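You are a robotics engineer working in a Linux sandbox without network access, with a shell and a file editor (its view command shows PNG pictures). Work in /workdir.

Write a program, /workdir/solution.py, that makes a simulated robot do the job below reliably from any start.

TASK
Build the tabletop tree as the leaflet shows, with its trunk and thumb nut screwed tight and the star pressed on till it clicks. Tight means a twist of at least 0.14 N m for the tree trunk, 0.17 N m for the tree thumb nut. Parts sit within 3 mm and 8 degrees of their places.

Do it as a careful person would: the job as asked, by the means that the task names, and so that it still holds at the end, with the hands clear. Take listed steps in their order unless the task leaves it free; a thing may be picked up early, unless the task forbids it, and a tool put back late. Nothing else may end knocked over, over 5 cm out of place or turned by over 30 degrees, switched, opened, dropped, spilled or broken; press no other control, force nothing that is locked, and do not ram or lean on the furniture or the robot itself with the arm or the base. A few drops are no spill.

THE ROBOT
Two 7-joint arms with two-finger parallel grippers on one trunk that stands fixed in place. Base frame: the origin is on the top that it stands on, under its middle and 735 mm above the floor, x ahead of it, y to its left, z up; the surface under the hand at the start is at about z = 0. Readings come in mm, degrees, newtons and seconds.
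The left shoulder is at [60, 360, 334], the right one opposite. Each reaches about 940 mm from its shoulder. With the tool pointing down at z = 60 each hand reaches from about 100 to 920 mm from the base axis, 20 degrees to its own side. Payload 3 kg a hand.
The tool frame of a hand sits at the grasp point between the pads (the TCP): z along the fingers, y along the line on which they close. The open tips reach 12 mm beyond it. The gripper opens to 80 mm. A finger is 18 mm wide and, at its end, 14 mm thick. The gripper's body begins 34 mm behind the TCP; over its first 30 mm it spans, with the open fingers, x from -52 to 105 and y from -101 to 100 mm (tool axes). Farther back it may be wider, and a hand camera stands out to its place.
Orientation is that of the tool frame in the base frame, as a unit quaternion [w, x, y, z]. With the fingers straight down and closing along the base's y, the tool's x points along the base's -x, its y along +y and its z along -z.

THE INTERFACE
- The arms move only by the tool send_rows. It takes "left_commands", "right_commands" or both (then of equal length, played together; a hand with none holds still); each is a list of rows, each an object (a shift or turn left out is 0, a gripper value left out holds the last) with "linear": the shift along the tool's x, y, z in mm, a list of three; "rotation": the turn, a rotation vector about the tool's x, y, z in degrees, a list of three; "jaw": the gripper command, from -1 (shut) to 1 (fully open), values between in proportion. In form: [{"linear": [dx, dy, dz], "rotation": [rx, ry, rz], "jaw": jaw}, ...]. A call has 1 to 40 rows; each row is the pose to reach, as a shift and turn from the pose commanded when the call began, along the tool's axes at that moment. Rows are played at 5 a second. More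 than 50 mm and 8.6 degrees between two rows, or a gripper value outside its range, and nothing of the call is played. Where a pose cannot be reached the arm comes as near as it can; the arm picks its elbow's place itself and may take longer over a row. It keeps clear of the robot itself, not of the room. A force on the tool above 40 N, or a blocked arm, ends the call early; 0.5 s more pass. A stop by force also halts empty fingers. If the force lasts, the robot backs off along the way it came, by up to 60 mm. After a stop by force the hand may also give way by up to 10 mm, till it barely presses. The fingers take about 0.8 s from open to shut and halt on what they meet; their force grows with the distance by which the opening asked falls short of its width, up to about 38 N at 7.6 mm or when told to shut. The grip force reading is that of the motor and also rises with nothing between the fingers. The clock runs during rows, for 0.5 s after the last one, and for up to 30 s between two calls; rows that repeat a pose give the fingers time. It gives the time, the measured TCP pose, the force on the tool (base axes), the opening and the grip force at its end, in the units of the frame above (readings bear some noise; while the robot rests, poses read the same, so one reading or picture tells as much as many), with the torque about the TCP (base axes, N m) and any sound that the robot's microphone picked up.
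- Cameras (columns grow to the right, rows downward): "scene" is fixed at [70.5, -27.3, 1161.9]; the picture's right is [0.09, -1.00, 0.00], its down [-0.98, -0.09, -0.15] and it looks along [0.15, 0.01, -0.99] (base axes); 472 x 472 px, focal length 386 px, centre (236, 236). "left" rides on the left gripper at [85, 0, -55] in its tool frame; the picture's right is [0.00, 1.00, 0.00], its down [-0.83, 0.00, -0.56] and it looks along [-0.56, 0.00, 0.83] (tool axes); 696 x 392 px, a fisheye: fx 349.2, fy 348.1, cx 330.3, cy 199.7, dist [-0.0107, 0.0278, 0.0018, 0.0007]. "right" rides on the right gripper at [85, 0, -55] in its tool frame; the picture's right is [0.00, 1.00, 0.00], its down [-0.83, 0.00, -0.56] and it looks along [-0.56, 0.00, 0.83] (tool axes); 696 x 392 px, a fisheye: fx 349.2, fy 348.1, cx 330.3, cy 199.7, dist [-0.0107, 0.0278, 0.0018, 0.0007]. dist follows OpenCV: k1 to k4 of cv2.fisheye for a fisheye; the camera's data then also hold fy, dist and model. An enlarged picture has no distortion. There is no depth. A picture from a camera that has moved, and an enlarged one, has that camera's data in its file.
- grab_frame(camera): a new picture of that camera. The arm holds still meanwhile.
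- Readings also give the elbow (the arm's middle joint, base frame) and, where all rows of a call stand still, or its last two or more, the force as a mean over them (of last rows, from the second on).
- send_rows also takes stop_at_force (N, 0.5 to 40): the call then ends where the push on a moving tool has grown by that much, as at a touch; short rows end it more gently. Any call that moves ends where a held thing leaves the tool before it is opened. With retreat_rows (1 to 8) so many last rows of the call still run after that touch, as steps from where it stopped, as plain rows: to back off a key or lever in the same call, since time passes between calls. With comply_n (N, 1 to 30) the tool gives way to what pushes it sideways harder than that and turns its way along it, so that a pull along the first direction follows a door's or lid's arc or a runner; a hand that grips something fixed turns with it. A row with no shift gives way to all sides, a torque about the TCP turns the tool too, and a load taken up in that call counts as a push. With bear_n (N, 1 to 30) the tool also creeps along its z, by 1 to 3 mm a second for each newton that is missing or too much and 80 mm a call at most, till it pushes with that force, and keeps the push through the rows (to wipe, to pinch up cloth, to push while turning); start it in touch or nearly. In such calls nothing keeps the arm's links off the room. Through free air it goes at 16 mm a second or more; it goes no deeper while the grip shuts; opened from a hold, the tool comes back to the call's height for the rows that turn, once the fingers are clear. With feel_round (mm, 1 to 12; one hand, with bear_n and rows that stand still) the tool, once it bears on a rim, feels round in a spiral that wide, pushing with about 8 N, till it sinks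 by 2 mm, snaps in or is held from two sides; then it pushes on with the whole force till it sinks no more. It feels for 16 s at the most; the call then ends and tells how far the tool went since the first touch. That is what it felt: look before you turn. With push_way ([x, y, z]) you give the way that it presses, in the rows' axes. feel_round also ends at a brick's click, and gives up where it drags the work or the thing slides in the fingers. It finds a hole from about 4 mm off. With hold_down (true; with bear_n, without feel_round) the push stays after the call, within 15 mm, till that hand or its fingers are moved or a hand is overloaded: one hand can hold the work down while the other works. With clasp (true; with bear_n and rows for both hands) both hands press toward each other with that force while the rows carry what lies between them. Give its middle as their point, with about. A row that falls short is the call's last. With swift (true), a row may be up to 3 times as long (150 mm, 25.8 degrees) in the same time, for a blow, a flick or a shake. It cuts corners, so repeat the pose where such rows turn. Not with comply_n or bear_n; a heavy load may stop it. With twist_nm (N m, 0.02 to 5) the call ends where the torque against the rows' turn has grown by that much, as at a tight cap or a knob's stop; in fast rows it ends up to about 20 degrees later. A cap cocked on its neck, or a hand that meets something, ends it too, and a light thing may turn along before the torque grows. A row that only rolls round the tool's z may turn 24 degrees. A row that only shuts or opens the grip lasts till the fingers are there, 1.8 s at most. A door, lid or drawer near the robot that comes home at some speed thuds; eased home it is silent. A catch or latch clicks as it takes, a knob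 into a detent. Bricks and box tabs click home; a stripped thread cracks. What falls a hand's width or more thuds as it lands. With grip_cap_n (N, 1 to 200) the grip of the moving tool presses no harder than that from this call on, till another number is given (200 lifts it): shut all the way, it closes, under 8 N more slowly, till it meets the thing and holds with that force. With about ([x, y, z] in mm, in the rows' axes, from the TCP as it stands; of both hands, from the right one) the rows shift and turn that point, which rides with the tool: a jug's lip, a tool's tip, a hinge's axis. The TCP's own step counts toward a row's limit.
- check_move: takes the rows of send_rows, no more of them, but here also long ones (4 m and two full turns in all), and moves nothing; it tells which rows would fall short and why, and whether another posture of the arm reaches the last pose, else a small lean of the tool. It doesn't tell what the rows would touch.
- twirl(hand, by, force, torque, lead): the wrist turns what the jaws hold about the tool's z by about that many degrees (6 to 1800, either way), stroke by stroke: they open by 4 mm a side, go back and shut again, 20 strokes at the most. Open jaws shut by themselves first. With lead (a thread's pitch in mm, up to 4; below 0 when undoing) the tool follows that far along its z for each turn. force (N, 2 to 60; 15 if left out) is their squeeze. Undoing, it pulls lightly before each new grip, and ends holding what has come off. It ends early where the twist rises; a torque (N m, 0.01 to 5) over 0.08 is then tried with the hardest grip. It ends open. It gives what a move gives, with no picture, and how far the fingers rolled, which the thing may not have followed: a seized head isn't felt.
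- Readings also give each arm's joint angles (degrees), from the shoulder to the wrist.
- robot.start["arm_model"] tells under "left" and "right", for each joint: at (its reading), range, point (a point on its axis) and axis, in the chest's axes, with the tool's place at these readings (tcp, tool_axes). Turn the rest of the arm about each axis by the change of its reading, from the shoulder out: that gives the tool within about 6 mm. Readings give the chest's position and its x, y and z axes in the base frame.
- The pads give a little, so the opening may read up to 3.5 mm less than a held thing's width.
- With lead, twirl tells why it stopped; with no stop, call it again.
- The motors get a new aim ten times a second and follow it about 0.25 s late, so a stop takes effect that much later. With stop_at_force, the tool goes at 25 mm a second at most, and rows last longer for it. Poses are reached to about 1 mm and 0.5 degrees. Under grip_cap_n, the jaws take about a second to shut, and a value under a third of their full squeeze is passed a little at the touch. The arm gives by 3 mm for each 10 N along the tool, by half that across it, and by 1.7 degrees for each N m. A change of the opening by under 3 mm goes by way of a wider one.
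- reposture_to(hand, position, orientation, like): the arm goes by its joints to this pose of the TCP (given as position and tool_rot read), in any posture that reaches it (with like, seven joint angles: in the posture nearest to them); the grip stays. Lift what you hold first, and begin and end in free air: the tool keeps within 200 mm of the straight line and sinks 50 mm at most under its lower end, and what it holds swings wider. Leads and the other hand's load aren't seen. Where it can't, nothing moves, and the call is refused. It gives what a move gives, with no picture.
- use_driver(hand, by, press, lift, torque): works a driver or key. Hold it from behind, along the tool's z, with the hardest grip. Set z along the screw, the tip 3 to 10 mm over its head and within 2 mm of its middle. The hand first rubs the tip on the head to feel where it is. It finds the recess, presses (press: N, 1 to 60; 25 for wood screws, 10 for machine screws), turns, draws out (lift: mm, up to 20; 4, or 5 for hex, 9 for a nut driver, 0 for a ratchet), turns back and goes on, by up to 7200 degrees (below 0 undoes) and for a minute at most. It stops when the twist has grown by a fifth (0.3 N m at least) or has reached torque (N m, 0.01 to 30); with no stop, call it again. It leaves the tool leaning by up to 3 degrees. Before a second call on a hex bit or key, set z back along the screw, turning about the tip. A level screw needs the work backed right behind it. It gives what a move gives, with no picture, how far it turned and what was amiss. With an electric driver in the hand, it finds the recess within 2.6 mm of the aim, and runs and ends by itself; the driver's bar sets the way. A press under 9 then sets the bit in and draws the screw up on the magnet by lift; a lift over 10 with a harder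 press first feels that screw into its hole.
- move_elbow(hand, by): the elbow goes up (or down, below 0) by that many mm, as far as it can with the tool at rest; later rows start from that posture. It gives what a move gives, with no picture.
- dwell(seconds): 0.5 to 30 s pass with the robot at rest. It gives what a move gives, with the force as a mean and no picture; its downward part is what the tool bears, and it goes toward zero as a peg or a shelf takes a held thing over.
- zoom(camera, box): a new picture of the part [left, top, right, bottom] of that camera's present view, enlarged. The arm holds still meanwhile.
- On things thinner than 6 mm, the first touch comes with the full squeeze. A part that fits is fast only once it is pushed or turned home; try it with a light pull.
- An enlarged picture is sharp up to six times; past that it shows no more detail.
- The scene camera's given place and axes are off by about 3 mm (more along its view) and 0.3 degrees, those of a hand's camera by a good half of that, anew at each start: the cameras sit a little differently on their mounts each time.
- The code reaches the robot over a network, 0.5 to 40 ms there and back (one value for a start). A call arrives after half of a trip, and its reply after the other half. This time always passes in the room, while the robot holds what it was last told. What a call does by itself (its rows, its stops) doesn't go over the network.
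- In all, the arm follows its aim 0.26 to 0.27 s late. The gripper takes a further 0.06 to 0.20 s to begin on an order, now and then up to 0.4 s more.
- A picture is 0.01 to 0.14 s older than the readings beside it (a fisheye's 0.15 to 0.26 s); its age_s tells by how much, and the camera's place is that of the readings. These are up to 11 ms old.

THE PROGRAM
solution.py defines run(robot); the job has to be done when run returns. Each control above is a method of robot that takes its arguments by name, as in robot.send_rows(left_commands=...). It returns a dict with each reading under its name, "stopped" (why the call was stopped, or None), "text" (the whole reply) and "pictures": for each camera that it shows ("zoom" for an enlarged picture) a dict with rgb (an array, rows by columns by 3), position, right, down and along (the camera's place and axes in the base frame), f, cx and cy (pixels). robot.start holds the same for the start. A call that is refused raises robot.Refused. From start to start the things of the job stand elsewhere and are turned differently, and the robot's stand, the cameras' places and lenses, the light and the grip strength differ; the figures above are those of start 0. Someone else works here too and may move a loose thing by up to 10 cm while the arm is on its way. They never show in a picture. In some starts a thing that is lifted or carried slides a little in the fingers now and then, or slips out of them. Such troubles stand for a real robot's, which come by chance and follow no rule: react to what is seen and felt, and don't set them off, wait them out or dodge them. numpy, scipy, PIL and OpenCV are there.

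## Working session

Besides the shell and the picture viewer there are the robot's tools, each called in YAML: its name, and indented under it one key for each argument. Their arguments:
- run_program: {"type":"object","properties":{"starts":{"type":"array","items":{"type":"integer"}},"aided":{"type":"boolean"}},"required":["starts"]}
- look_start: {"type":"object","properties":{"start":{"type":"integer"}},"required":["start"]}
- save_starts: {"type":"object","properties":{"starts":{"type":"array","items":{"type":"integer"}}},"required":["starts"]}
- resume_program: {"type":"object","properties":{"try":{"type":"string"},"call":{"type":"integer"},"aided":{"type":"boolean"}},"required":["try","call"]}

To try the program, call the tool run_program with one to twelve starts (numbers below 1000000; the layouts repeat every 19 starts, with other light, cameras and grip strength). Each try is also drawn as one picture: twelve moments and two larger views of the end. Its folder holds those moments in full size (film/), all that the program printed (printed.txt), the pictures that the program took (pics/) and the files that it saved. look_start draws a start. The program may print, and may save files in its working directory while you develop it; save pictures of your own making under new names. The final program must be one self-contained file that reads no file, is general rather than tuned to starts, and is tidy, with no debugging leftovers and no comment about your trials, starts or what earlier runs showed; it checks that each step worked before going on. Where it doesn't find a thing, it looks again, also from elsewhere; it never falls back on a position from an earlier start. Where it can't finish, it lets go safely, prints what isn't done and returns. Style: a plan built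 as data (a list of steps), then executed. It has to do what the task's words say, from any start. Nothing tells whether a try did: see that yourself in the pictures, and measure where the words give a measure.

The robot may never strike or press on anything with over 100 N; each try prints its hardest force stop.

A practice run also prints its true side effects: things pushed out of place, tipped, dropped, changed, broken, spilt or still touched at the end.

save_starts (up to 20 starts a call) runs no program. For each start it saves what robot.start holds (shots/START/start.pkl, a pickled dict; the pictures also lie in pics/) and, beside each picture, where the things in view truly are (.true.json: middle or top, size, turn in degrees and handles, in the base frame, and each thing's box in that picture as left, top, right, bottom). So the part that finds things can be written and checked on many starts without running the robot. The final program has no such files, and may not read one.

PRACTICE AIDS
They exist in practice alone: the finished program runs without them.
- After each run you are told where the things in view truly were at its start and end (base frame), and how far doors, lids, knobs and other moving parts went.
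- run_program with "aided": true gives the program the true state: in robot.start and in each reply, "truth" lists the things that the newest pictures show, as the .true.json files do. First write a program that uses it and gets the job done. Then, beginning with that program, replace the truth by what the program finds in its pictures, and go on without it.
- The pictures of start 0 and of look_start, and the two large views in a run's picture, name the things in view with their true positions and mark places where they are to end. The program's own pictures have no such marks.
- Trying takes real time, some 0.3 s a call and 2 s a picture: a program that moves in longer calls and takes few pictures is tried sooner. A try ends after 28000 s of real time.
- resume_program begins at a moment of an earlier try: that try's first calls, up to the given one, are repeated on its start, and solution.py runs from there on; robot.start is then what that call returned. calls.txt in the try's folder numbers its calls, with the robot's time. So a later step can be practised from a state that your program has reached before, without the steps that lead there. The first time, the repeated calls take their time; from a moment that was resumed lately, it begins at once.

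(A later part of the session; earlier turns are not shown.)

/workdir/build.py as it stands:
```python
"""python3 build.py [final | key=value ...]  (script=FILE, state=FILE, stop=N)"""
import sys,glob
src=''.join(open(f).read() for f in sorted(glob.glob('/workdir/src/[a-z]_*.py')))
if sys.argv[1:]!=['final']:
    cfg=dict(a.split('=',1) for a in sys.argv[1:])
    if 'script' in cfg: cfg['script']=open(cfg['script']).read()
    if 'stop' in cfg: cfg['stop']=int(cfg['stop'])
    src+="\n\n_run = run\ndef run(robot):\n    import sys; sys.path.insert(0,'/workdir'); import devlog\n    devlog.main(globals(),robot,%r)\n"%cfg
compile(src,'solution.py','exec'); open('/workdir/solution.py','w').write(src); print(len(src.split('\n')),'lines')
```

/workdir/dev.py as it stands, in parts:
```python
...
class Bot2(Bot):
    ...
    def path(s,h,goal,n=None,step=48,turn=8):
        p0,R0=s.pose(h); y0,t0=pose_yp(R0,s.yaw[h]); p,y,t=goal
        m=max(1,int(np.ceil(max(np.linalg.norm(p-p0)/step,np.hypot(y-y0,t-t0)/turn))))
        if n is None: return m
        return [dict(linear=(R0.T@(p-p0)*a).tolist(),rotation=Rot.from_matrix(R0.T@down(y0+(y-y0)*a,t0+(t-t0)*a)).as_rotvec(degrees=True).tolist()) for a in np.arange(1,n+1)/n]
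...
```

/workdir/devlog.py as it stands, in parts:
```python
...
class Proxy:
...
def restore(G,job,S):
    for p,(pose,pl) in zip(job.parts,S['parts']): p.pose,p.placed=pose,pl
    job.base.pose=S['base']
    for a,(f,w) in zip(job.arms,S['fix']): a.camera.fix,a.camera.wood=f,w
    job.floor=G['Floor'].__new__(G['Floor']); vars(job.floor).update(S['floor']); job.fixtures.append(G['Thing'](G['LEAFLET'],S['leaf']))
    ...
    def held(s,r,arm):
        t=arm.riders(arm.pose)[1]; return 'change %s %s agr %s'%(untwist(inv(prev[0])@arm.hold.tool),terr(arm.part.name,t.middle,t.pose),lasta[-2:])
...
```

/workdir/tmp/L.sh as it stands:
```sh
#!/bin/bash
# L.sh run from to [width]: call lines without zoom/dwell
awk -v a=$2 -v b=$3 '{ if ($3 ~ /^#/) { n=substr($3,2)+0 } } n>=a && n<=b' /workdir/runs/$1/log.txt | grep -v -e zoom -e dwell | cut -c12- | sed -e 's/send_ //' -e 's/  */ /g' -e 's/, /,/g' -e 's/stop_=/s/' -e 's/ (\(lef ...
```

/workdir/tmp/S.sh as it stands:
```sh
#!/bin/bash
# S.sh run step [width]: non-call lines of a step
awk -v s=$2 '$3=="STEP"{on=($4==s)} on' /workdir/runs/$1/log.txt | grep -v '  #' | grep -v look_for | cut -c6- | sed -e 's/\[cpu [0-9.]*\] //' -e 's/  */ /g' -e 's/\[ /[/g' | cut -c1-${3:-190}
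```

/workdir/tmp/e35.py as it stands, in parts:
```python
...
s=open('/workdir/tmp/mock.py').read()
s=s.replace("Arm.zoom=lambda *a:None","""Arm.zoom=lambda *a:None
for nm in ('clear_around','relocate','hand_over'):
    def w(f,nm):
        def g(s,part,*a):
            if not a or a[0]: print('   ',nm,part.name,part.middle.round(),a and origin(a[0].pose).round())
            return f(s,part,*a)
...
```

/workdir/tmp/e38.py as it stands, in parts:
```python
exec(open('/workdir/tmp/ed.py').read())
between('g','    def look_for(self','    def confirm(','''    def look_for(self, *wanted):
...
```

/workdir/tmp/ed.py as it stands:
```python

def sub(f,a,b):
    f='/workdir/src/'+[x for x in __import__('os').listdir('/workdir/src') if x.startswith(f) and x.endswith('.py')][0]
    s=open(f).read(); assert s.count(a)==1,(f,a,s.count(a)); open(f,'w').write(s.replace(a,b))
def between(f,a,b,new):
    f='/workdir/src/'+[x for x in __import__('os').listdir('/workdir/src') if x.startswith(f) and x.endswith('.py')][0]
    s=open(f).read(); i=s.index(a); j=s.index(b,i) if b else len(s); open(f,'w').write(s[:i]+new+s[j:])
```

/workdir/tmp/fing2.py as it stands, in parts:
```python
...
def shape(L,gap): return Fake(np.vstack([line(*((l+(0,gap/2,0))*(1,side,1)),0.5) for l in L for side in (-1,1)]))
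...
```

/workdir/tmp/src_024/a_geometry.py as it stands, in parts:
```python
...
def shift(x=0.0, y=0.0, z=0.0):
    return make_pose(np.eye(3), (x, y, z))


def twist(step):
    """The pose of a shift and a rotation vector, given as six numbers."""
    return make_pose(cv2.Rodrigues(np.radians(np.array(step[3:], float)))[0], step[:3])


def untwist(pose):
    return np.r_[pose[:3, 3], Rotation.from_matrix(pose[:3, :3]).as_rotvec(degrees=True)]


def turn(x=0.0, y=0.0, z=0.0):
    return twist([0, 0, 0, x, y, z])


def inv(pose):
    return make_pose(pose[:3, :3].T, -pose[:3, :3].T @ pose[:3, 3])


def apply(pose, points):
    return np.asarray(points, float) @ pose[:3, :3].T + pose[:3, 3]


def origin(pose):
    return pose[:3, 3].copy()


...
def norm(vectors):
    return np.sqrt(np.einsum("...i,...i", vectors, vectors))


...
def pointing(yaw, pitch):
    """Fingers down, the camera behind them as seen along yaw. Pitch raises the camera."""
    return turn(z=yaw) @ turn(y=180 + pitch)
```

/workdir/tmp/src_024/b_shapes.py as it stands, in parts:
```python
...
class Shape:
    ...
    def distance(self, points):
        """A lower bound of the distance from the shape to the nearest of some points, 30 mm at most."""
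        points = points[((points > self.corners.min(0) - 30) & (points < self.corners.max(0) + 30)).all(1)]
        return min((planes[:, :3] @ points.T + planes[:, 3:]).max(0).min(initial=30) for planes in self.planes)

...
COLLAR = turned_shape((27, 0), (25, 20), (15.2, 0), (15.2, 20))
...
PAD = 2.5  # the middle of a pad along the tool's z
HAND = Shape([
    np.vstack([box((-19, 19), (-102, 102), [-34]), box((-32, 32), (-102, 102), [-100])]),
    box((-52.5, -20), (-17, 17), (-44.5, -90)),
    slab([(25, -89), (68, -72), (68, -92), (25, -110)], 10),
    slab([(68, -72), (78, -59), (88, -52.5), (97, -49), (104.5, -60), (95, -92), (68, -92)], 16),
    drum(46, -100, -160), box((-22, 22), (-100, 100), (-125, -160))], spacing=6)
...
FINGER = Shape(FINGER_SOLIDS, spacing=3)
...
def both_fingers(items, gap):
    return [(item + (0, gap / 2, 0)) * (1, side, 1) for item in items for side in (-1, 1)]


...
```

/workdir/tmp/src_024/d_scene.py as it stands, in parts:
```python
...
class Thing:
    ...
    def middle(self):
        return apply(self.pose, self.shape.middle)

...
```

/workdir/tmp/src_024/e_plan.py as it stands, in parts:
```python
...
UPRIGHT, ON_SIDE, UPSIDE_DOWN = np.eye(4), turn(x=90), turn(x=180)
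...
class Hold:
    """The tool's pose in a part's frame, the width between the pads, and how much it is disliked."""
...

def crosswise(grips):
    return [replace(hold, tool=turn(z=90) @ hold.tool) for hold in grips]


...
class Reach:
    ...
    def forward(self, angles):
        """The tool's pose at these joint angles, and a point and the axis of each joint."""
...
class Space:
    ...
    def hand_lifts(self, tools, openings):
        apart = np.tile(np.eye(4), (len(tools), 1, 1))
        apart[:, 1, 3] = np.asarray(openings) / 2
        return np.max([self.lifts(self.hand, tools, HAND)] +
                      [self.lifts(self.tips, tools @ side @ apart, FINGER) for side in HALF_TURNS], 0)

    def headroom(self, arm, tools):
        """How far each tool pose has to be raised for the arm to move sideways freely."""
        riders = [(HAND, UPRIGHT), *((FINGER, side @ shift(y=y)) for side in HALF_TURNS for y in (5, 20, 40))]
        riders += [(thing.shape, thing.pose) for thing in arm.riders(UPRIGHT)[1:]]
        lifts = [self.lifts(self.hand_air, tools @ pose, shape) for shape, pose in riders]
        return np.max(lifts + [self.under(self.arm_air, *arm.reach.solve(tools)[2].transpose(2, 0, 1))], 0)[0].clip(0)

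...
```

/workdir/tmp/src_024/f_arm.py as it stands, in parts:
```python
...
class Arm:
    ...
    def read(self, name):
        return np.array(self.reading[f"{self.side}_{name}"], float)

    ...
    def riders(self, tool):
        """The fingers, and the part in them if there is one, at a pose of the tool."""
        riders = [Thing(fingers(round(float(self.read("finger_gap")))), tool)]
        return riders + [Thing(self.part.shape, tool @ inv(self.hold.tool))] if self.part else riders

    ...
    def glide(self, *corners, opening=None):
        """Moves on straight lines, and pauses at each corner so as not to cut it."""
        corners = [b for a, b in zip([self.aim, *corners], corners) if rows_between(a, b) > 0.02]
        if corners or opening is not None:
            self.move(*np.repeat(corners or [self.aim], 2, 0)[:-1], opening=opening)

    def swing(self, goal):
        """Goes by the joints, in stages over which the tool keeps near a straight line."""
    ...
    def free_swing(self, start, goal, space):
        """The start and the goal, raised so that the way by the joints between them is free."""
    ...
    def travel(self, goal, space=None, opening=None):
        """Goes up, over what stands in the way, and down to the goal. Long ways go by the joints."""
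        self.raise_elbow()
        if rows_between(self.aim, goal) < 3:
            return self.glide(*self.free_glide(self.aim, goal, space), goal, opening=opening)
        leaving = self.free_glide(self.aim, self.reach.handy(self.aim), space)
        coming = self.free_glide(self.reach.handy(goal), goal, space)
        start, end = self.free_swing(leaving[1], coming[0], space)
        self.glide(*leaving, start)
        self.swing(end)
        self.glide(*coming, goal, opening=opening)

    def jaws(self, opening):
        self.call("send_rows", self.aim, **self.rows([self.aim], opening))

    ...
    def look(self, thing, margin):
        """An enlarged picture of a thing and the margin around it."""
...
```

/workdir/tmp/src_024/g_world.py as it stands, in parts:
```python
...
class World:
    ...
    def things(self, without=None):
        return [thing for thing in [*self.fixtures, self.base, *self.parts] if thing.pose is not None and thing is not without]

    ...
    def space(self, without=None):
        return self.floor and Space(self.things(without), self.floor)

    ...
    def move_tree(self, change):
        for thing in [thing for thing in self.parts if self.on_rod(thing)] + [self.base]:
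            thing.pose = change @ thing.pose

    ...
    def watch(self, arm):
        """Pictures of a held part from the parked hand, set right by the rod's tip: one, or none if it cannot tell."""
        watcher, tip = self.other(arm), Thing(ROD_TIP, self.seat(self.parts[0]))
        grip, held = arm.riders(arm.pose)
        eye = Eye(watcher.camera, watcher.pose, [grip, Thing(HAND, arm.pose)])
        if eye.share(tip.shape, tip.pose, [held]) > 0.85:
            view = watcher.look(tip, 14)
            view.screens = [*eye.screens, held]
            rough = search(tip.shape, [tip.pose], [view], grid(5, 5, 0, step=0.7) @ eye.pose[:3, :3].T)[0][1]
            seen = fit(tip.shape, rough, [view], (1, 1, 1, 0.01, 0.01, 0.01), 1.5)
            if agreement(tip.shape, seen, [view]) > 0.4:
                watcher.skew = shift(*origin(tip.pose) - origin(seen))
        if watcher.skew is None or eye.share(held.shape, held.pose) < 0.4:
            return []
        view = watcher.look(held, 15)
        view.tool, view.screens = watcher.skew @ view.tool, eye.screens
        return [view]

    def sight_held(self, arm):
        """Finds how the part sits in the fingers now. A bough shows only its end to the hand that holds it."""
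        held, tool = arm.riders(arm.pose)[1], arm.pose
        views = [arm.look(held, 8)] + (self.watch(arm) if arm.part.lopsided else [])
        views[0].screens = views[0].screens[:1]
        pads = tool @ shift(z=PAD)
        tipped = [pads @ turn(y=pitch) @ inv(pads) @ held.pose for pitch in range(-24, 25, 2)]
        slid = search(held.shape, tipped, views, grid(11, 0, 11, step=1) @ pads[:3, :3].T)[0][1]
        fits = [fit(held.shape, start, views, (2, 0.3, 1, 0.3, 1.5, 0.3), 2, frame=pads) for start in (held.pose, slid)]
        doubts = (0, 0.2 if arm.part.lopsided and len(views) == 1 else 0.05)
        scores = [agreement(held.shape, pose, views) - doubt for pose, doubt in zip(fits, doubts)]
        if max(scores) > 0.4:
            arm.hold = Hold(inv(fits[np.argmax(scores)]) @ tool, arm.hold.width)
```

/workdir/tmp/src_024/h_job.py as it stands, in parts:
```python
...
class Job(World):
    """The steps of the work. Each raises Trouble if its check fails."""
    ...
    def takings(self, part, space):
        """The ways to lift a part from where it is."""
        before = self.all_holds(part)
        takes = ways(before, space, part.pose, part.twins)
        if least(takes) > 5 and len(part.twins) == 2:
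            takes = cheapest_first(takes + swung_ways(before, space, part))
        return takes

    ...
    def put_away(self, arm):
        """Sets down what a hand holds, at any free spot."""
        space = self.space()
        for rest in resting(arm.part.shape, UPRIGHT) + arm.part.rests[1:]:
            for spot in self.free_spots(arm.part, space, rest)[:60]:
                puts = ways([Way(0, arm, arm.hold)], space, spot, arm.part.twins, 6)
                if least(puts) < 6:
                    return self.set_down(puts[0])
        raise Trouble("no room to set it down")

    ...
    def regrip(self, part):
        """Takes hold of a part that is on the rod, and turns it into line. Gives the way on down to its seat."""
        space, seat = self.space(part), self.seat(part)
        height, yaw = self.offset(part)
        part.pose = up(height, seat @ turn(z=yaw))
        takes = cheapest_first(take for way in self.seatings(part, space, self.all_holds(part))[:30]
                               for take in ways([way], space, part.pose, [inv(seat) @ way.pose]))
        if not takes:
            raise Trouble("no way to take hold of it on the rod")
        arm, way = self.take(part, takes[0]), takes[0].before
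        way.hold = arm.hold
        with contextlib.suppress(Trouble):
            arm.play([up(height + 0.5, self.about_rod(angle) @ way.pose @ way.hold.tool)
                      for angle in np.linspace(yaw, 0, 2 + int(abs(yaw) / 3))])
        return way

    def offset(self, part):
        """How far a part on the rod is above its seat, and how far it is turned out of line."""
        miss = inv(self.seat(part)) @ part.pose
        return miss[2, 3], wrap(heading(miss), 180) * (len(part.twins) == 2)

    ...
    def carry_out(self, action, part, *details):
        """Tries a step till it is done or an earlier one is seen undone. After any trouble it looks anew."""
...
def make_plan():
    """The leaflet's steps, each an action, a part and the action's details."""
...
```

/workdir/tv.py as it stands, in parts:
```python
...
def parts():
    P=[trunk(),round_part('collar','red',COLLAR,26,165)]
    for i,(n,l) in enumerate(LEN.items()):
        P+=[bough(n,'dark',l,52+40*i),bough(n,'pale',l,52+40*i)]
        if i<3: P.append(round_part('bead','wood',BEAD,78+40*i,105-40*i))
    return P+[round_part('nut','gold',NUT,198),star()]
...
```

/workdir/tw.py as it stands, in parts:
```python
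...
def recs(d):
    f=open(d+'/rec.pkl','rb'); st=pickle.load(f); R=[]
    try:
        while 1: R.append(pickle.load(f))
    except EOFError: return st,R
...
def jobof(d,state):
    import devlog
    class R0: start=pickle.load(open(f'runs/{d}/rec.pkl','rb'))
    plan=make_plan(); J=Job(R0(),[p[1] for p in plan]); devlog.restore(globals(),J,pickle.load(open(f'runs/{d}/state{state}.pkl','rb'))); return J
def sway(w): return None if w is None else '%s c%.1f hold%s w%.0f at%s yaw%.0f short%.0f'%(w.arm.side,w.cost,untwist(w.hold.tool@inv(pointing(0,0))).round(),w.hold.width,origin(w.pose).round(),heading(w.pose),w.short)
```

```bash
cd /workdir; grep -n -B4 -A3 -e 'PRINT' runs/024_start210/log.txt runs/024_start225/log.txt -h | grep -v -e zoom -e dwell | cut -d' ' -f2- | sed -e 's/\[cpu [0-9.]*\] //' -e 's/  */ /g' | cut -c1-210; tmp/S.sh 024_start210 6 170 | head -12
```

```text
 601 sight long dark bough [218. 239.9 22.2] y38.0 err [-0. -0.1 0.2] yaw -0.0 tilt 0.0/0 like [0.72, 0.72, 0.72]
 601 take TROUBLE no room for the hand
 601 PRINT long dark bough: no room for the hand
 601 improve long dark bough: take None / put right c3.9 hold[-21.4 0. 17. 0. -10. 0. ] w14 at[335. 245. 9.] short0
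 606 #353 send_ r n1 p[244.2, 307.3, 94.9] F[-0.2, 0.7, 0.1] Tz0.02 gap79.8 q[54, 12, 90, -151] 
 608 #354 send_ r n7 p[284.8, 174.8, 109.4] F[-0.4, -0.3, 0.9] Tz0.00 gap79.8 q[95, 14, 75, -162] 
--
 716 #429 send_ l n7 stop_=4 p[251.9, -386.0, 42.4] F[0.2, -0.1, -0.3] Tz0.02 gap75.5 q[66, 33, 53, -104] 
 718 #430 send_ l n9 stop_=3 p[252.8, -386.4, 29.9] F[0.4, 0.1, 0.3] Tz0.00 gap75.5 q[64, 33, 52, -104] ST 8 (left hand): FORCE
 719 #431 send_ l n2 p[254.5, -385.2, 73.8] F[-0.3, 0.4, 1.1] Tz-0.03 gap75.5 q[68, 32, 54, -103] 
 719 take TROUBLE the hand met something
 719 PRINT long pale bough: the hand met something
 721 #432 send_ l n6 p[287.1, -296.9, 95.9] F[0.7, 0.0, -0.3] Tz0.01 gap75.5 q[92, 36, 50, -113] 
 723 #433 repos l n0 p[409.6, -184.3, 268.5] F[0.1, -0.5, 0.8] Tz0.01 gap75.5 q[88, 20, 78, -50] 
 725 #434 repos l n0 p[479.6, 16.9, 434.2] F[-0.1, 0.6, -1.0] Tz0.00 gap75.5 q[84, 5, 106, 12] 
--
 1142 sight bead [ 78.3 -227.4 6.9] y-3.0 err [ 0.3 0.6 -0.1] yaw -53.0 tilt 0.0/0 like [0.77, 0.77, 0.77]
 1142 take TROUBLE no room for the hand
 1142 PRINT bead: no room for the hand
 1142 improve bead: take None / put None
 1145 #736 send_ r n1 p[79.5, -182.7, 97.1] F[-1.2, 1.3, 0.2] Tz0.01 gap79.4 q[164, 12, 63, 4] 
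 1147 #737 send_ r n10 p[214.9, -163.9, 180.1] F[0.1, 0.3, 1.2] Tz-0.02 gap79.4 q[150, -3, 82, -4] 
--
 1722 carry_out True
 1725 #1043 repos r n0 p[485.8, -225.0, 511.7] F[-0.1, -0.5, -0.3] Tz-0.01 gap21.8 q[114, 0, 86, -27] 
 1726 #1044 repos r n0 p[330.3, -370.8, 700.2] F[0.3, -0.2, 0.3] Tz0.02 gap21.8 q[94, 0, 120, -2] 
 1727 #1045 send_ r n2 p[329.5, -369.1, 699.6] F[-0.5, 0.6, 0.3] Tz-0.02 gap21.8 q[94, 0, 120, -2] 
 1727 PRINT The tree is built.
 1727 END cpu 103 rss 357
--
 558 #310 send_ r n4 p[435.6, -56.8, 248.2] F[-0.6, 0.1, 0.6] Tz0.03 gap32.1 q[130, -37, 67, -49] 
 558 #311 reposture_to REFUSED it found no way there; nothing moved
 560 take TROUBLE reposture_to was refused: it found no way there; nothing moved
 560 PRINT long dark bough: reposture_to was refused: it found no way there; nothing moved
 562 #313 repos r n0 p[329.8, -370.7, 700.0] F[0.0, -0.5, 0.1] Tz-0.01 gap32.1 q[94, 0, 120, -2] 
 563 #314 send_ r n2 p[330.1, -369.5, 700.2] F[-1.0, 0.3, -0.6] Tz-0.01 gap32.1 q[94, 0, 120, -2] 
 566 #315 repos l n0 p[399.3, 171.5, 434.6] F[-0.3, 0.1, -0.6] Tz0.00 gap23.5 q[136, 29, 80, 78] 
--
 849 sight TROUBLE the short dark bough is not where it was
 849 take TROUBLE the short dark bough is not where it was
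 849 PRINT short dark bough: the short dark bough is not where it was
 852 #519 send_ r n2 p[539.6, 200.7, 93.7] F[0.0, 0.8, 0.4] Tz-0.01 gap79.9 q[92, -13, 30, -143] 
 854 #520 repos r n0 p[631.2, -129.9, 471.6] F[0.9, -0.6, 0.2] Tz0.02 gap79.9 q[93, -7, 75, -72] 
 857 #521 repos r n0 p[330.0, -369.7, 700.0] F[0.3, 0.8, 0.7] Tz0.04 gap79.9 q[94, 0, 120, -2] 
--
 1587 carry_out True
 1588 #944 send_ r n2 p[335.2, -106.5, 299.7] F[-1.0, -0.6, -0.5] Tz0.01 gap21.6 q[124, -28, 106, -25] 
 1591 #945 repos r n0 p[329.9, -370.1, 700.0] F[0.3, 0.7, 0.5] Tz-0.01 gap21.6 q[94, 0, 120, -2] 
 1592 #946 send_ r n2 p[330.2, -369.9, 699.8] F[0.3, -0.4, -0.1] Tz0.00 gap21.6 q[94, 0, 120, -2] 
 1592 PRINT The tree is built.
 1592 END cpu 100 rss 374
 697 STEP 6 long pale bough (after call 418)
 697 improve long pale bough: take None / put left c6.6 hold[-22.2 0. 16.7 0. -30. 0. ] w14 at[405. 140. 9.] short0
 712 sight long pale bough [248.2 -406.9 22.3] y87.3 err [0.2 0.1 0.3] yaw 0.3 tilt 0.0/0 like [0.85, 0.84, 0.84]
 719 take TROUBLE the hand met something
 719 PRINT long pale bough: the hand met something
 752 find_tree base [371.5 -61.5 21.9] y0.0 no truth
 752 check_top due long pale bough
 752 improve long pale bough: take None / put left c6.9 hold[-21.9 0. 16.8 0. -20. 0. ] w14 at[405. 140. 9.] short0
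 772 sight long pale bough [248.3 -407.1 22.2] y86.9 err [0.3 -0.1 0.2] yaw -0.1 tilt 0.0/0 like [0.85, 0.85, 0.84]
 780 take long pale bough
 796 improve long pale bough: take left c2.6 hold[-46.2 0. 16.7 0. -30. 0. ] w14 at[405. 140. 9.] short0 / put None
 802 sight long pale bough [404.6 143.8 22.1] y-90.0 err [0.6 -0.2 0.1] yaw -0.0 tilt 0.0/0 like [0.85, 0.86, 0.86]
```

```bash
cd /workdir; cat > tmp/t32.py <<'EOF'
import sys; sys.path.insert(0,'/workdir')
exec(open('/workdir/tw.py').read())
st0,R=recs('runs/024_start225')
print(R[309][2]['right_joint angles']); print({k:np.round(v,1) if k!='hand' else v for k,v in R[310][1].items()})
J=jobof('024_start210',6); p=J.parts[6]; S=J.space(p)
for w in J.takings(p,S)[:6]: print(sway(w), w.hold.opening)
print([(t.name,t.middle.round()) for t in J.things(p) if norm(t.middle-p.middle)<230])
st0,R=recs('runs/024_start210'); print(R[429][2]['left_tool_rot'],R[429][2]['left_elbow'],R[429][2]['text'][-400:])
a=J.arms[0]; a.reading=R[429][2]; T=a.pose; print(untwist(T@inv(pointing(0,0))))
print('hand lifts',S.hand_lifts(T[None],[75.5]).T)
for t in J.things():
    d=min(t.shape.distance(apply(inv(t.pose)@T,HAND.skin)),t.shape.distance(apply(inv(t.pose)@T,np.vstack(both_fingers([FINGER.skin],75.5)))))
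    if d<30: print(t.name,t.middle,d)
q=np.array(R[429][2]['left_joint angles']); print(a.reach.forward(q)[1].round())
EOF
python3 tmp/t32.py; tmp/L.sh 024_start210 736 800 | grep -v '#' | cut -c1-160 | head -20; tmp/L.sh 024_start210 426 431
```

```text
[42.6, 2.5, 7.5, 129.7, -37.3, 66.7, -48.9]
{'hand': 'right', 'position': array([ 330., -370.,  700.]), 'like': array([ -2.1, -33.9,   0. ,  93.7,   0. , 120.2,  -2.1]), 'orientation': array([ 0.,  0.,  1., -0.])}
left c6.5 hold[-22.   0.  17.   0. -20.   0.] w14 at[ 231. -396.    9.] yaw-153 short0 75.17691453623978
left c6.5 hold[-22.   0.  17.   0. -30.   0.] w14 at[ 231. -396.    9.] yaw-153 short0 75.17691453623978
left c7.4 hold[22.  0. 17.  0. 30.  0.] w14 at[ 231. -396.    9.] yaw27 short0 75.17691453623978
left c7.4 hold[-34.   0.  17.   0. -20.   0.] w14 at[ 221. -390.    9.] yaw-153 short0 75.17691453623978
right c7.5 hold[-46.   0.  17.   0. -30.   0.] w14 at[ 229. -411.   10.] yaw107 short9 37.44995303145441
left c7.5 hold[-28.   0.  17.   0. -20.   0.] w14 at[ 226. -393.    9.] yaw-153 short0 75.17691453623978
[('bead', array([ 297., -297.,   16.])), ('shortest pale bough', array([ 352., -244.,   22.])), ('star', array([ 218., -239.,   45.]))]
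[0.061, 0.938, 0.229, -0.252] [178.6, 62.6, 393.0] 1.3, -33.8, -0.5, 93.6, 0.0, 120.3, -1.7]
right_elbow: [-46.2, -356.2, 641.4]
left joints allow a turn about the tool's z of: [130.0, -230.0]
chest position: [0.1, 0.2, 334.1]
chest axes: [[1.0, 0.0, 0.0], [0.0, 1.0, 0.0], [0.0, 0.0, 1.0]]
stopped in row 8 (left hand): the force on the tool changed by as much as was asked; the commanded pose now lies on the row's line, as far along as the tool got
[ 252.8 -386.4   29.9  -39.8   -9.6 -148. ]
hand lifts [[-5.  -5.  -5.  14.9]]
long pale bough [ 249.1 -407.6   22. ] 2.179130968287792
star [ 218.4 -239.2   44.8] 8.299781125622658
[[  60.  360.  334.]
 [  60.  360.  334.]
 [ 170.   97.  470.]
 [ 177.   62.  396.]
 [ 289. -271.  220.]
 [ 289. -271.  220.]
 [ 298. -363.  116.]]
sight [cpu 0.4] star [ 220.1 -239.6 44.9] y-90.0 err [ 0.1 0.4 -0.1] yaw 0.0 tilt 0.0/0 like [0.82,0.82,0.82]
take [cpu 0.7] star
clear_around [cpu 2.1] 
improve [cpu 0.7] bead: take right c11.9 hold[ 5.1 0. 16.3 0. 48. 0. ] w24 at[ 78.3 -227.4 -0.1] short0 / put None
sight [cpu 0.5] bead [ 78.3 -227.3 6.7] y-9.0 err [ 0.3 0.7 -0.3] yaw -59.0 tilt 0.0/0 like [0.76,0.76,0.76]
take [cpu 0.7] bead
sight_tip [cpu 0.7] base [371. -62. 22.8] y0.0 err [-0. 1. -4.2] yaw -90.0 tilt 0.0/0 tyaw -90.0 agr [0.41,0.1] trunk err [-0. 1. 
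sight_held [cpu 0.1] change [-0.5 -0. 0.2 0. -1. 0. ] err [-0.3 0.3 0. ] yaw -0.9 tilt 1.0/0 agr [0.68,0.68]
sunk [cpu 0.0] True
enter [cpu 0.3] right c4.2 hold[ 5.5 -0. 15.7 -0. 47. 0. ] w24 at[371. -62. 169.8] short0 peck [-0. -0. 0.]
lower [cpu 0.0] True left 2.1
lower [cpu 0.0] True left 2.4
lower [cpu 0.0] True left 0.5
find_on_rod [cpu 0.1] True bead [370.6 -62.9 175.7] y0.0 err [-0.4 0.1 -0.3] yaw 45.0 tilt 0.1/0 miss [-0.4 -0.9 -1.1 0. 0.1 0. ] 
carry_out [cpu 7.5] True
STEP 11 shortest dark bough (after call 792)
improve [cpu 0.1] shortest dark bough: take right c1.6 hold[-21.9 0. 16.8 0. -20. 0. ] w14 at[474.8 281.6 9. ] short0 / put None
sight [cpu 0.5] long pale bough [ 248.2 -406.9 22.3] y87.3 err [0.2 0.1 0.3] yaw 0.3 tilt 0.0/0 like [0.85,0.84,0.84]
 #428 l n4 p[250.0,-384.9,71.2] F[0.2,0.5,0.8] Tz0.02 gap75.5 j-103 
 #429 l n7 s4 p[251.9,-386.0,42.4] F[0.2,-0.1,-0.3] Tz0.02 gap75.5 j-104 
 #430 l n9 s3 p[252.8,-386.4,29.9] F[0.4,0.1,0.3] Tz0.00 gap75.5 j-104 ST 8: FORCE
 #431 l n2 p[254.5,-385.2,73.8] F[-0.3,0.4,1.1] Tz-0.03 gap75.5 j-103 
take TROUBLE the hand met something
PRINT long pale bough: the hand met something
```

```bash
cd /workdir; cat > tmp/e39.py <<'EOF'
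exec(open('/workdir/tmp/ed.py').read())
sub('f','''        self.glide(*leaving, start)
        self.swing(end)
''','''        self.glide(*leaving, start)
        for _ in range(3):  # the way by the joints depends on where the arm has put its elbow meanwhile
            start, end = self.free_swing(self.aim, end, space)
            self.glide(start)
        self.swing(end)
''')
sub('e','''        """How far each tool pose has to be raised for the arm to move sideways freely."""
''','''        """How far each tool pose has to be raised for the arm to move sideways freely, even if its part pivots."""
''')
sub('e','''        riders += [(thing.shape, thing.pose) for thing in arm.riders(UPRIGHT)[1:]]
''','''        for held in arm.riders(UPRIGHT)[1:]:
            riders += [(held.shape, pivoted(pitch) @ held.pose) for pitch in (0, -20, 20, -45, 45)[:1 + 4 * arm.part.lopsided]]
''')
sub('e','''def crosswise(grips):''','''def pivoted(pitch):
    """A turn about the line between the pads, in the tool's frame."""
    return shift(z=PAD) @ turn(y=pitch) @ shift(z=-PAD)


def crosswise(grips):''')
sub('g','''        tipped = [pads @ turn(y=pitch) @ inv(pads) @ held.pose for pitch in range(-24, 25, 2)]
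''','''        tipped = [tool @ pivoted(pitch) @ inv(tool) @ held.pose for pitch in range(-widest, widest + 1, 2)]
''')
sub('g','''        pads = tool @ shift(z=PAD)
''','''        pads, widest = tool @ shift(z=PAD), 50 if arm.part.lopsided else 24
''')
sub('g','watcher.look(held, 15)','watcher.look(held, 25)')
sub('h','''        """Sets down what a hand holds, at any free spot."""
''','''        """Sets down what a hand holds, at any free spot."""
        self.sight_held(arm)
''')
sub('h','''        space, seat = self.space(part), self.seat(part)
        height, yaw = self.offset(part)
''','''        height, yaw = self.offset(part)
        if part.shape is not COLLAR:  # any other part tells where the rod is, about as well as that was known
            self.move_tree(shift(*0.7 * (origin(part.pose) - origin(self.base.pose))[:2]))
        space, seat = self.space(part), self.seat(part)
''')
EOF
python3 tmp/e39.py; python3 build.py final
cat > tmp/ends.py <<'EOF'
import sys,glob,cv2,numpy as np
ims=[]
for d in sorted(sum((glob.glob('/workdir/runs/%s*'%a) for a in sys.argv[2:]),[])):
    F=sorted(glob.glob(d+'/film/*.png')); n=int(sys.argv[1])
    a,b=[cv2.resize(cv2.imread(f),(n,n),interpolation=cv2.INTER_AREA) for f in (F[0],F[-1])]
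    cv2.putText(b,d.split('/')[-1],(2,n-6),0,0.45,(0,255,255),1,cv2.LINE_AA); ims.append(b)
c=1400//n
while len(ims)%c: ims.append(0*ims[0])
cv2.imwrite('/workdir/tmp/m.png',np.vstack([np.hstack(ims[i:i+c]) for i in range(0,len(ims),c)]))
EOF
python3 tmp/ends.py 232 021 022 024
```

```text
2064 lines
```

View /workdir/tmp/m.png

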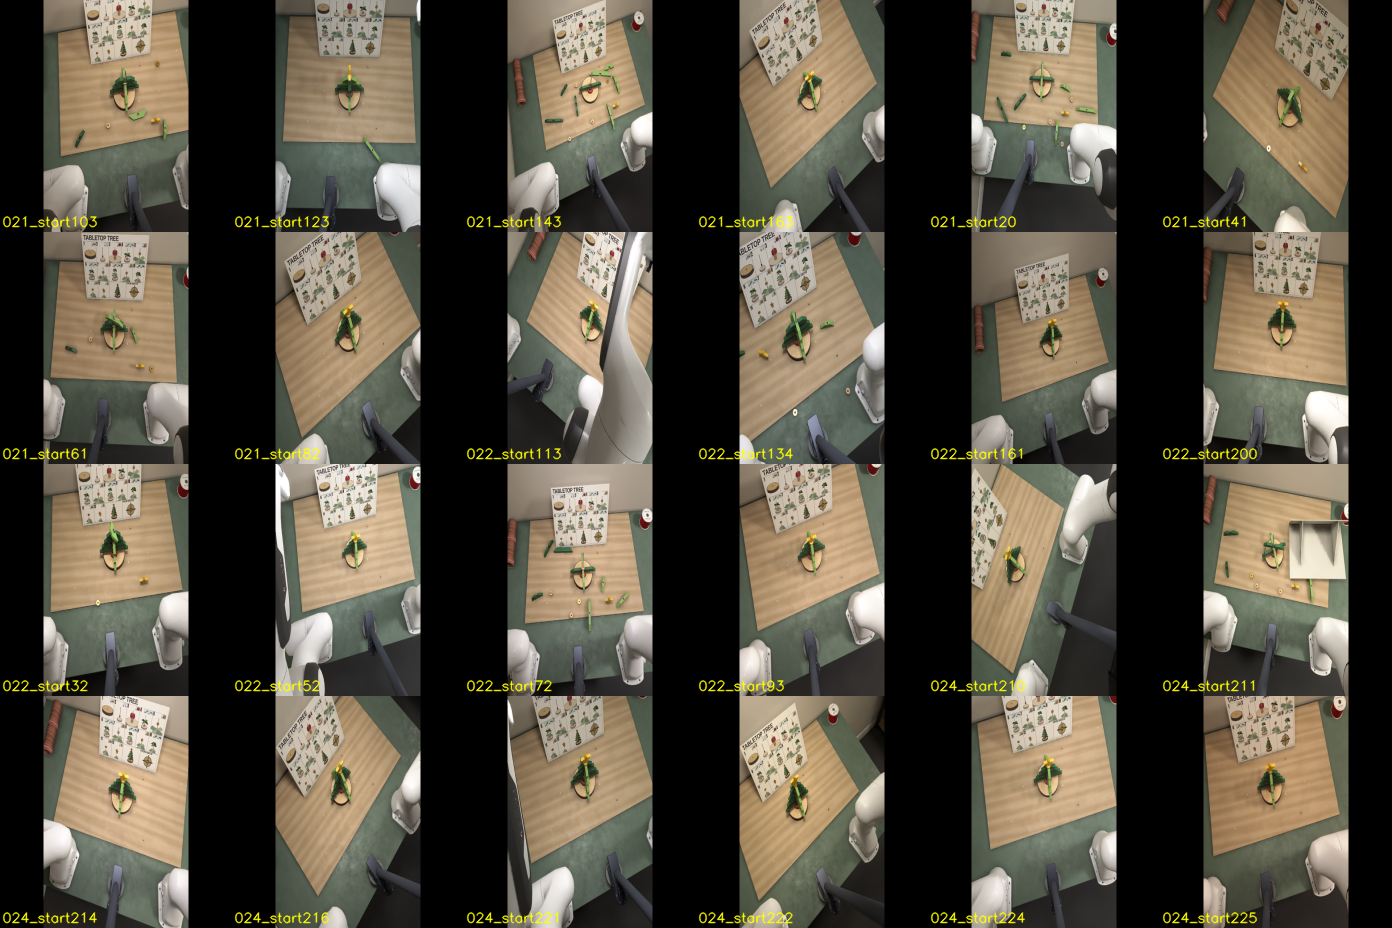

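```bash
cd /workdir; (python3 tmp/mock.py 2 12 > tmp/o1.txt 2>&1 &); grep -e STEP -e PRINT -e find_on_rod runs/021_start123/log.txt | sed -e 's/\[cpu [0-9.]*\] //' -e 's/  */ /g' | cut -c1-200 | grep -B1 -A1 -e 'pale' | head -40; BAD="5 9" python3 tmp/mock.py 7; sleep 50; cat tmp/o1.txt
```

```text
1037 565 find_on_rod True longest dark bough [ 418.7 -108.6 76.1] y90.2 err [-0.3 -0.6 0.1] yaw 0.2 tilt 0.1/0 miss [ 0.3 0.5 0.4 -0. -0. 0.2] like [0.88, 0.88]
1037 565 STEP 3 longest pale bough (after call 310)
1243 670 find_on_rod True longest pale bough [ 420.1 -109.2 76.4] y0.1 err [ 0.1 -0.2 0.4] yaw 0.1 tilt 0.3/0 miss [ 1.2 -0.6 1. -0.1 -0.3 0.1] like [0.8, 0.8]
1243 670 STEP 4 bead (after call 377)
--
1453 792 find_on_rod True long dark bough [ 420.1 -108.3 116.6] y90.3 err [ 0.1 -0.3 0.6] yaw 0.3 tilt 0.6/0 miss [ 0.6 -0.1 1.2 -0.6 -0.1 0.3] like [0.69, 0.7]
1453 792 STEP 6 long pale bough (after call 458)
1490 814 find_on_rod True long pale bough [ 419.8 -107.1 116.1] y-90.1 err [239.8 152.9 97.1] yaw 40.9 tilt 0.2/6 miss [-1.9 -0.3 0.6 -0.1 0.2 -0.1] like [0.58, 0.65]
1506 827 find_on_rod True long pale bough [ 419.9 -108.4 116.5] y-89.6 err [239.9 151.6 97.5] yaw 41.4 tilt 0.8/6 miss [-0.6 -0.1 1. 0.7 0.2 0.3] like [0.68, 0.68]
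1506 827 STEP 7 bead (after call 490)
--
1737 955 find_on_rod True short dark bough [ 420.2 -108.3 156.2] y-0.0 err [ 0.2 -0.3 0.2] yaw -0.0 tilt 0.2/0 miss [ 0.8 0.9 -0.5 -0.1 0.2 -0. ] like [0.76, 0.76]
1737 955 STEP 9 short pale bough (after call 574)
1876 1019 find_on_rod True short pale bough [ 420. -109.5 155.9] y-90.0 err [ 0. 0.5 -0.1] yaw -0.0 tilt 0.4/0 miss [ 1. 0.5 -1.1 0.4 -0.2 -0. ] like [0.81, 0.82]
1876 1019 STEP 10 bead (after call 616)
--
2150 1144 find_on_rod True shortest dark bough [ 419.7 -108.8 195.8] y-0.3 err [ 0.7 0.2 -0.2] yaw -0.3 tilt 0.4/0 miss [-0.1 0.3 -0. 0. 0.4 -0.3] like [0.81, 0.81]
2150 1144 STEP 12 shortest pale bough (after call 704)
2312 1211 find_on_rod True shortest pale bough [ 418.8 -108.6 196.2] y-90.4 err [-0.2 0.4 0.2] yaw -0.4 tilt 0.3/0 miss [-0.2 -0.6 -0.7 0.3 0.1 -0.4] like [0.73, 0.73]
2312 1211 STEP 13 thumb nut (after call 751)
layout 7
  sim 1185 calls 500 swings 113 cpu 51
   {'limit': 9, 'q6': 2, '-sink': -10, '-bow': -106, '-air': -2, '-hit': 0, 'wall': 99, 'arms': 205, '-miss': 0}
     q6 (2, 'jaws<grip<take<fetch<bring<thread shortest pale bough')
layout 2
  sim 1125 calls 467 swings 115 cpu 52
   {'limit': 10, 'q6': 1, '-sink': 0, '-bow': -93, '-air': -1, '-hit': 0, 'wall': 223, 'arms': 208, '-miss': 0}
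     q6 (1, 'feel<take<fetch<bring<thread shortest pale bough')
```

```bash
cd /workdir; cat > tmp/s25.py <<'EOF'
import pickle
plan=make_plan(); job=Job(P,[s[1] for s in plan]); restore(G,job,pickle.load(open('/workdir/runs/024_start221/state12.pkl','rb')))
a=job.arms[0]; a.part=job.parts[12]; a.part.pose=None; a.hold=Hold(twist([-27.4,0,17,0,-10,0])@pointing(0,0),14)
job.carry_out(*plan[12])
EOF
python3 build.py script=tmp/s25.py; sed -n 715,721p runs/024_start221/calls.txt | cut -c1-100; cat tmp/o1.txt
```

```text
2070 lines
715 1109.4 s send_rows
716 1110.5 s send_rows
717 1111.7 s send_rows
718 1113.8 s send_rows
719 1119.3 s reposture_to
720 1120.2 s send_rows
721 1121.2 s dwell
layout 2
  sim 1125 calls 467 swings 115 cpu 52
   {'limit': 10, 'q6': 1, '-sink': 0, '-bow': -93, '-air': -1, '-hit': 0, 'wall': 223, 'arms': 208, '-miss': 0}
     q6 (1, 'feel<take<fetch<bring<thread shortest pale bough')
layout 12
  sim 1152 calls 486 swings 115 cpu 58
   {'limit': -2, 'q6': 9, '-sink': -2, '-bow': -112, '-air': -3, '-hit': 0, 'wall': 179, 'arms': 208, '-miss': 0}
     limit (-2, 'feel<take<fetch<bring<thread long dark bough j7')
```

resume_program:
  try: "024_start221"
  call: 718
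  aided: true

```text
start 221: the program ran to its end; ended at 1114 s after 0 calls; force stops 0; side effects: tree pale3 is still touched; picture: runs/025_start221/film.png
truly, at the start (base frame, mm): tree collar middle [223.0, 186.0, 19.0], turned 44.0 degrees; longest dark bough middle [465.0, 370.0, 22.0], turned -115.0 degrees; longest pale bough middle [460.0, -225.0, 22.0], turned -90.0 degrees; wooden bead middle [458.0, 195.0, 16.0], turned 153.0 degrees; long dark bough middle [235.0, 59.0, 22.0], turned -174.0 degrees; long pale bough middle [340.0, -225.0, 22.0], turned -90.0 degrees; wooden bead middle [570.0, 299.0, 16.0], turned 152.0 degrees; short dark bough middle [311.0, 369.0, 22.0], turned 63.0 degrees; short pale bough middle [193.0, -55.0, 19.0], turned 59.0 degrees; wooden bead middle [290.0, -73.0, 16.0], turned 128.0 degrees; shortest dark bough middle [354.0, 242.0, 22.0], turned 109.0 degrees; shortest pale bough middle [279.0, -252.0, 22.0], turned -25.0 degrees; tree trunk middle [540.0, -90.0, 108.0], turned -90.0 degrees; tree thumb nut middle [398.0, -111.0, 14.0], turned -9.0 degrees; tree star middle [270.0, -140.0, 45.0], turned -90.0 degrees; leaflet middle [684.0, 40.0, 142.0], turned -90.0 degrees
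truly, at the end (base frame, mm): tree collar middle [421.0, 40.0, 45.0], turned -15.0 degrees; longest dark bough middle [422.0, 40.0, 76.0], turned -90.0 degrees; longest pale bough middle [422.0, 40.0, 76.0], turned 0.0 degrees; wooden bead middle [421.0, 41.0, 136.0], turned -8.0 degrees; long dark bough middle [421.0, 40.0, 116.0], turned -90.0 degrees; long pale bough middle [421.0, 40.0, 116.0], turned 0.0 degrees; wooden bead middle [422.0, 41.0, 96.0], turned -75.0 degrees; short dark bough middle [421.0, 41.0, 156.0], turned 90.0 degrees; short pale bough middle [421.0, 40.0, 156.0], turned 0.0 degrees; shortest dark bough middle [421.0, 40.0, 196.0], turned 90.0 degrees; shortest pale bough middle [310.0, -197.0, 74.0], turned -26.0 degrees; tree trunk middle [421.0, 41.0, 134.0], turned 21.0 degrees; tree thumb nut middle [398.0, -111.0, 14.0], turned -9.0 degrees; tree star middle [270.0, -140.0, 45.0], turned -90.0 degrees; round log base middle [421.0, 41.0, 27.0], turned -89.0 degrees; tree project board middle [498.0, 40.0, 14.0], turned -90.0 degrees
,D)
                                                                  ~~~~^^^^^^^^^^^^^^^^^
  File "<string>", line 2, in <module>
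  File "solution.py", line 1571, in __init__
    super().__init__(robot, parts)
    ~~~~~~~~~~~~~~~~^^^^^^^^^^^^^^
  File "solution.py", line 1326, in __init__
    self.arms, self.parts = [Arm(robot, "left"), Arm(robot, "right")], parts
                             ~~~^^^^^^^^^^^^^^^
  File "solution.py", line 1123, in __init__
    self.camera = Camera(robot.start["pictures"][side], self.pose)
                         ~~~~~~~~~~~~~~~~~~~~~~~^^^^^^
KeyError: 'left'
```

```bash
cd /workdir; cat > tmp/s25.py <<'EOF'
import pickle
now=P.start; P.start=pickle.load(open('/workdir/runs/024_start221/rec.pkl','rb'))
plan=make_plan(); job=Job(P,[s[1] for s in plan]); restore(G,job,pickle.load(open('/workdir/runs/024_start221/state12.pkl','rb')))
for a in job.arms: a.reading=now; a.aim=a.pose
a=job.arms[0]; a.part=job.parts[12]; a.part.pose=None; a.hold=Hold(twist([-27.4,0,17,0,-10,0])@pointing(0,0),14)
job.carry_out(*plan[12])
EOF
python3 build.py script=tmp/s25.py
```

```text
2070 lines
```

resume_program:
  try: "024_start221"
  call: 718
  aided: true

```text
start 221: the program ran to its end; ended at 1464 s after 279 calls; force stops 0; side effects: none; picture: runs/026_start221/film.png
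truly, at the start (base frame, mm): tree collar middle [223.0, 186.0, 19.0], turned 44.0 degrees; longest dark bough middle [465.0, 370.0, 22.0], turned -115.0 degrees; longest pale bough middle [460.0, -225.0, 22.0], turned -90.0 degrees; wooden bead middle [458.0, 195.0, 16.0], turned 153.0 degrees; long dark bough middle [235.0, 59.0, 22.0], turned -174.0 degrees; long pale bough middle [340.0, -225.0, 22.0], turned -90.0 degrees; wooden bead middle [570.0, 299.0, 16.0], turned 152.0 degrees; short dark bough middle [311.0, 369.0, 22.0], turned 63.0 degrees; short pale bough middle [193.0, -55.0, 19.0], turned 59.0 degrees; wooden bead middle [290.0, -73.0, 16.0], turned 128.0 degrees; shortest dark bough middle [354.0, 242.0, 22.0], turned 109.0 degrees; shortest pale bough middle [279.0, -252.0, 22.0], turned -25.0 degrees; tree trunk middle [540.0, -90.0, 108.0], turned -90.0 degrees; tree thumb nut middle [398.0, -111.0, 14.0], turned -9.0 degrees; tree star middle [270.0, -140.0, 45.0], turned -90.0 degrees; leaflet middle [684.0, 40.0, 142.0], turned -90.0 degrees
truly, at the end (base frame, mm): tree collar middle [421.0, 40.0, 45.0], turned -15.0 degrees; longest dark bough middle [422.0, 40.0, 76.0], turned -90.0 degrees; longest pale bough middle [422.0, 40.0, 76.0], turned 0.0 degrees; long dark bough middle [421.0, 40.0, 116.0], turned -90.0 degrees; long pale bough middle [421.0, 40.0, 116.0], turned 0.0 degrees; short dark bough middle [421.0, 40.0, 156.0], turned 90.0 degrees; short pale bough middle [421.0, 40.0, 156.0], turned 0.0 degrees; wooden bead middle [420.0, 40.0, 176.0], turned -149.0 degrees; shortest dark bough middle [421.0, 40.0, 196.0], turned 90.0 degrees; shortest pale bough middle [553.0, 107.0, 16.0], turned 33.0 degrees; tree trunk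 middle [421.0, 41.0, 134.0], turned 21.0 degrees; tree thumb nut middle [398.0, -111.0, 14.0], turned -9.0 degrees; tree star middle [270.0, -140.0, 45.0], turned -90.0 degrees; leaflet middle [684.0, 40.0, 142.0], turned -90.0 degrees
shortest pale bough: it is not on the tree
shortest pale bough: no way to take it
shortest pale bough: no way to take it
shortest pale bough: no way to take it
shortest pale bough: no way to take it
shortest pale bough: no way to take it
shortest pale bough: no way to take it
shortest pale bough: no way to take it
```

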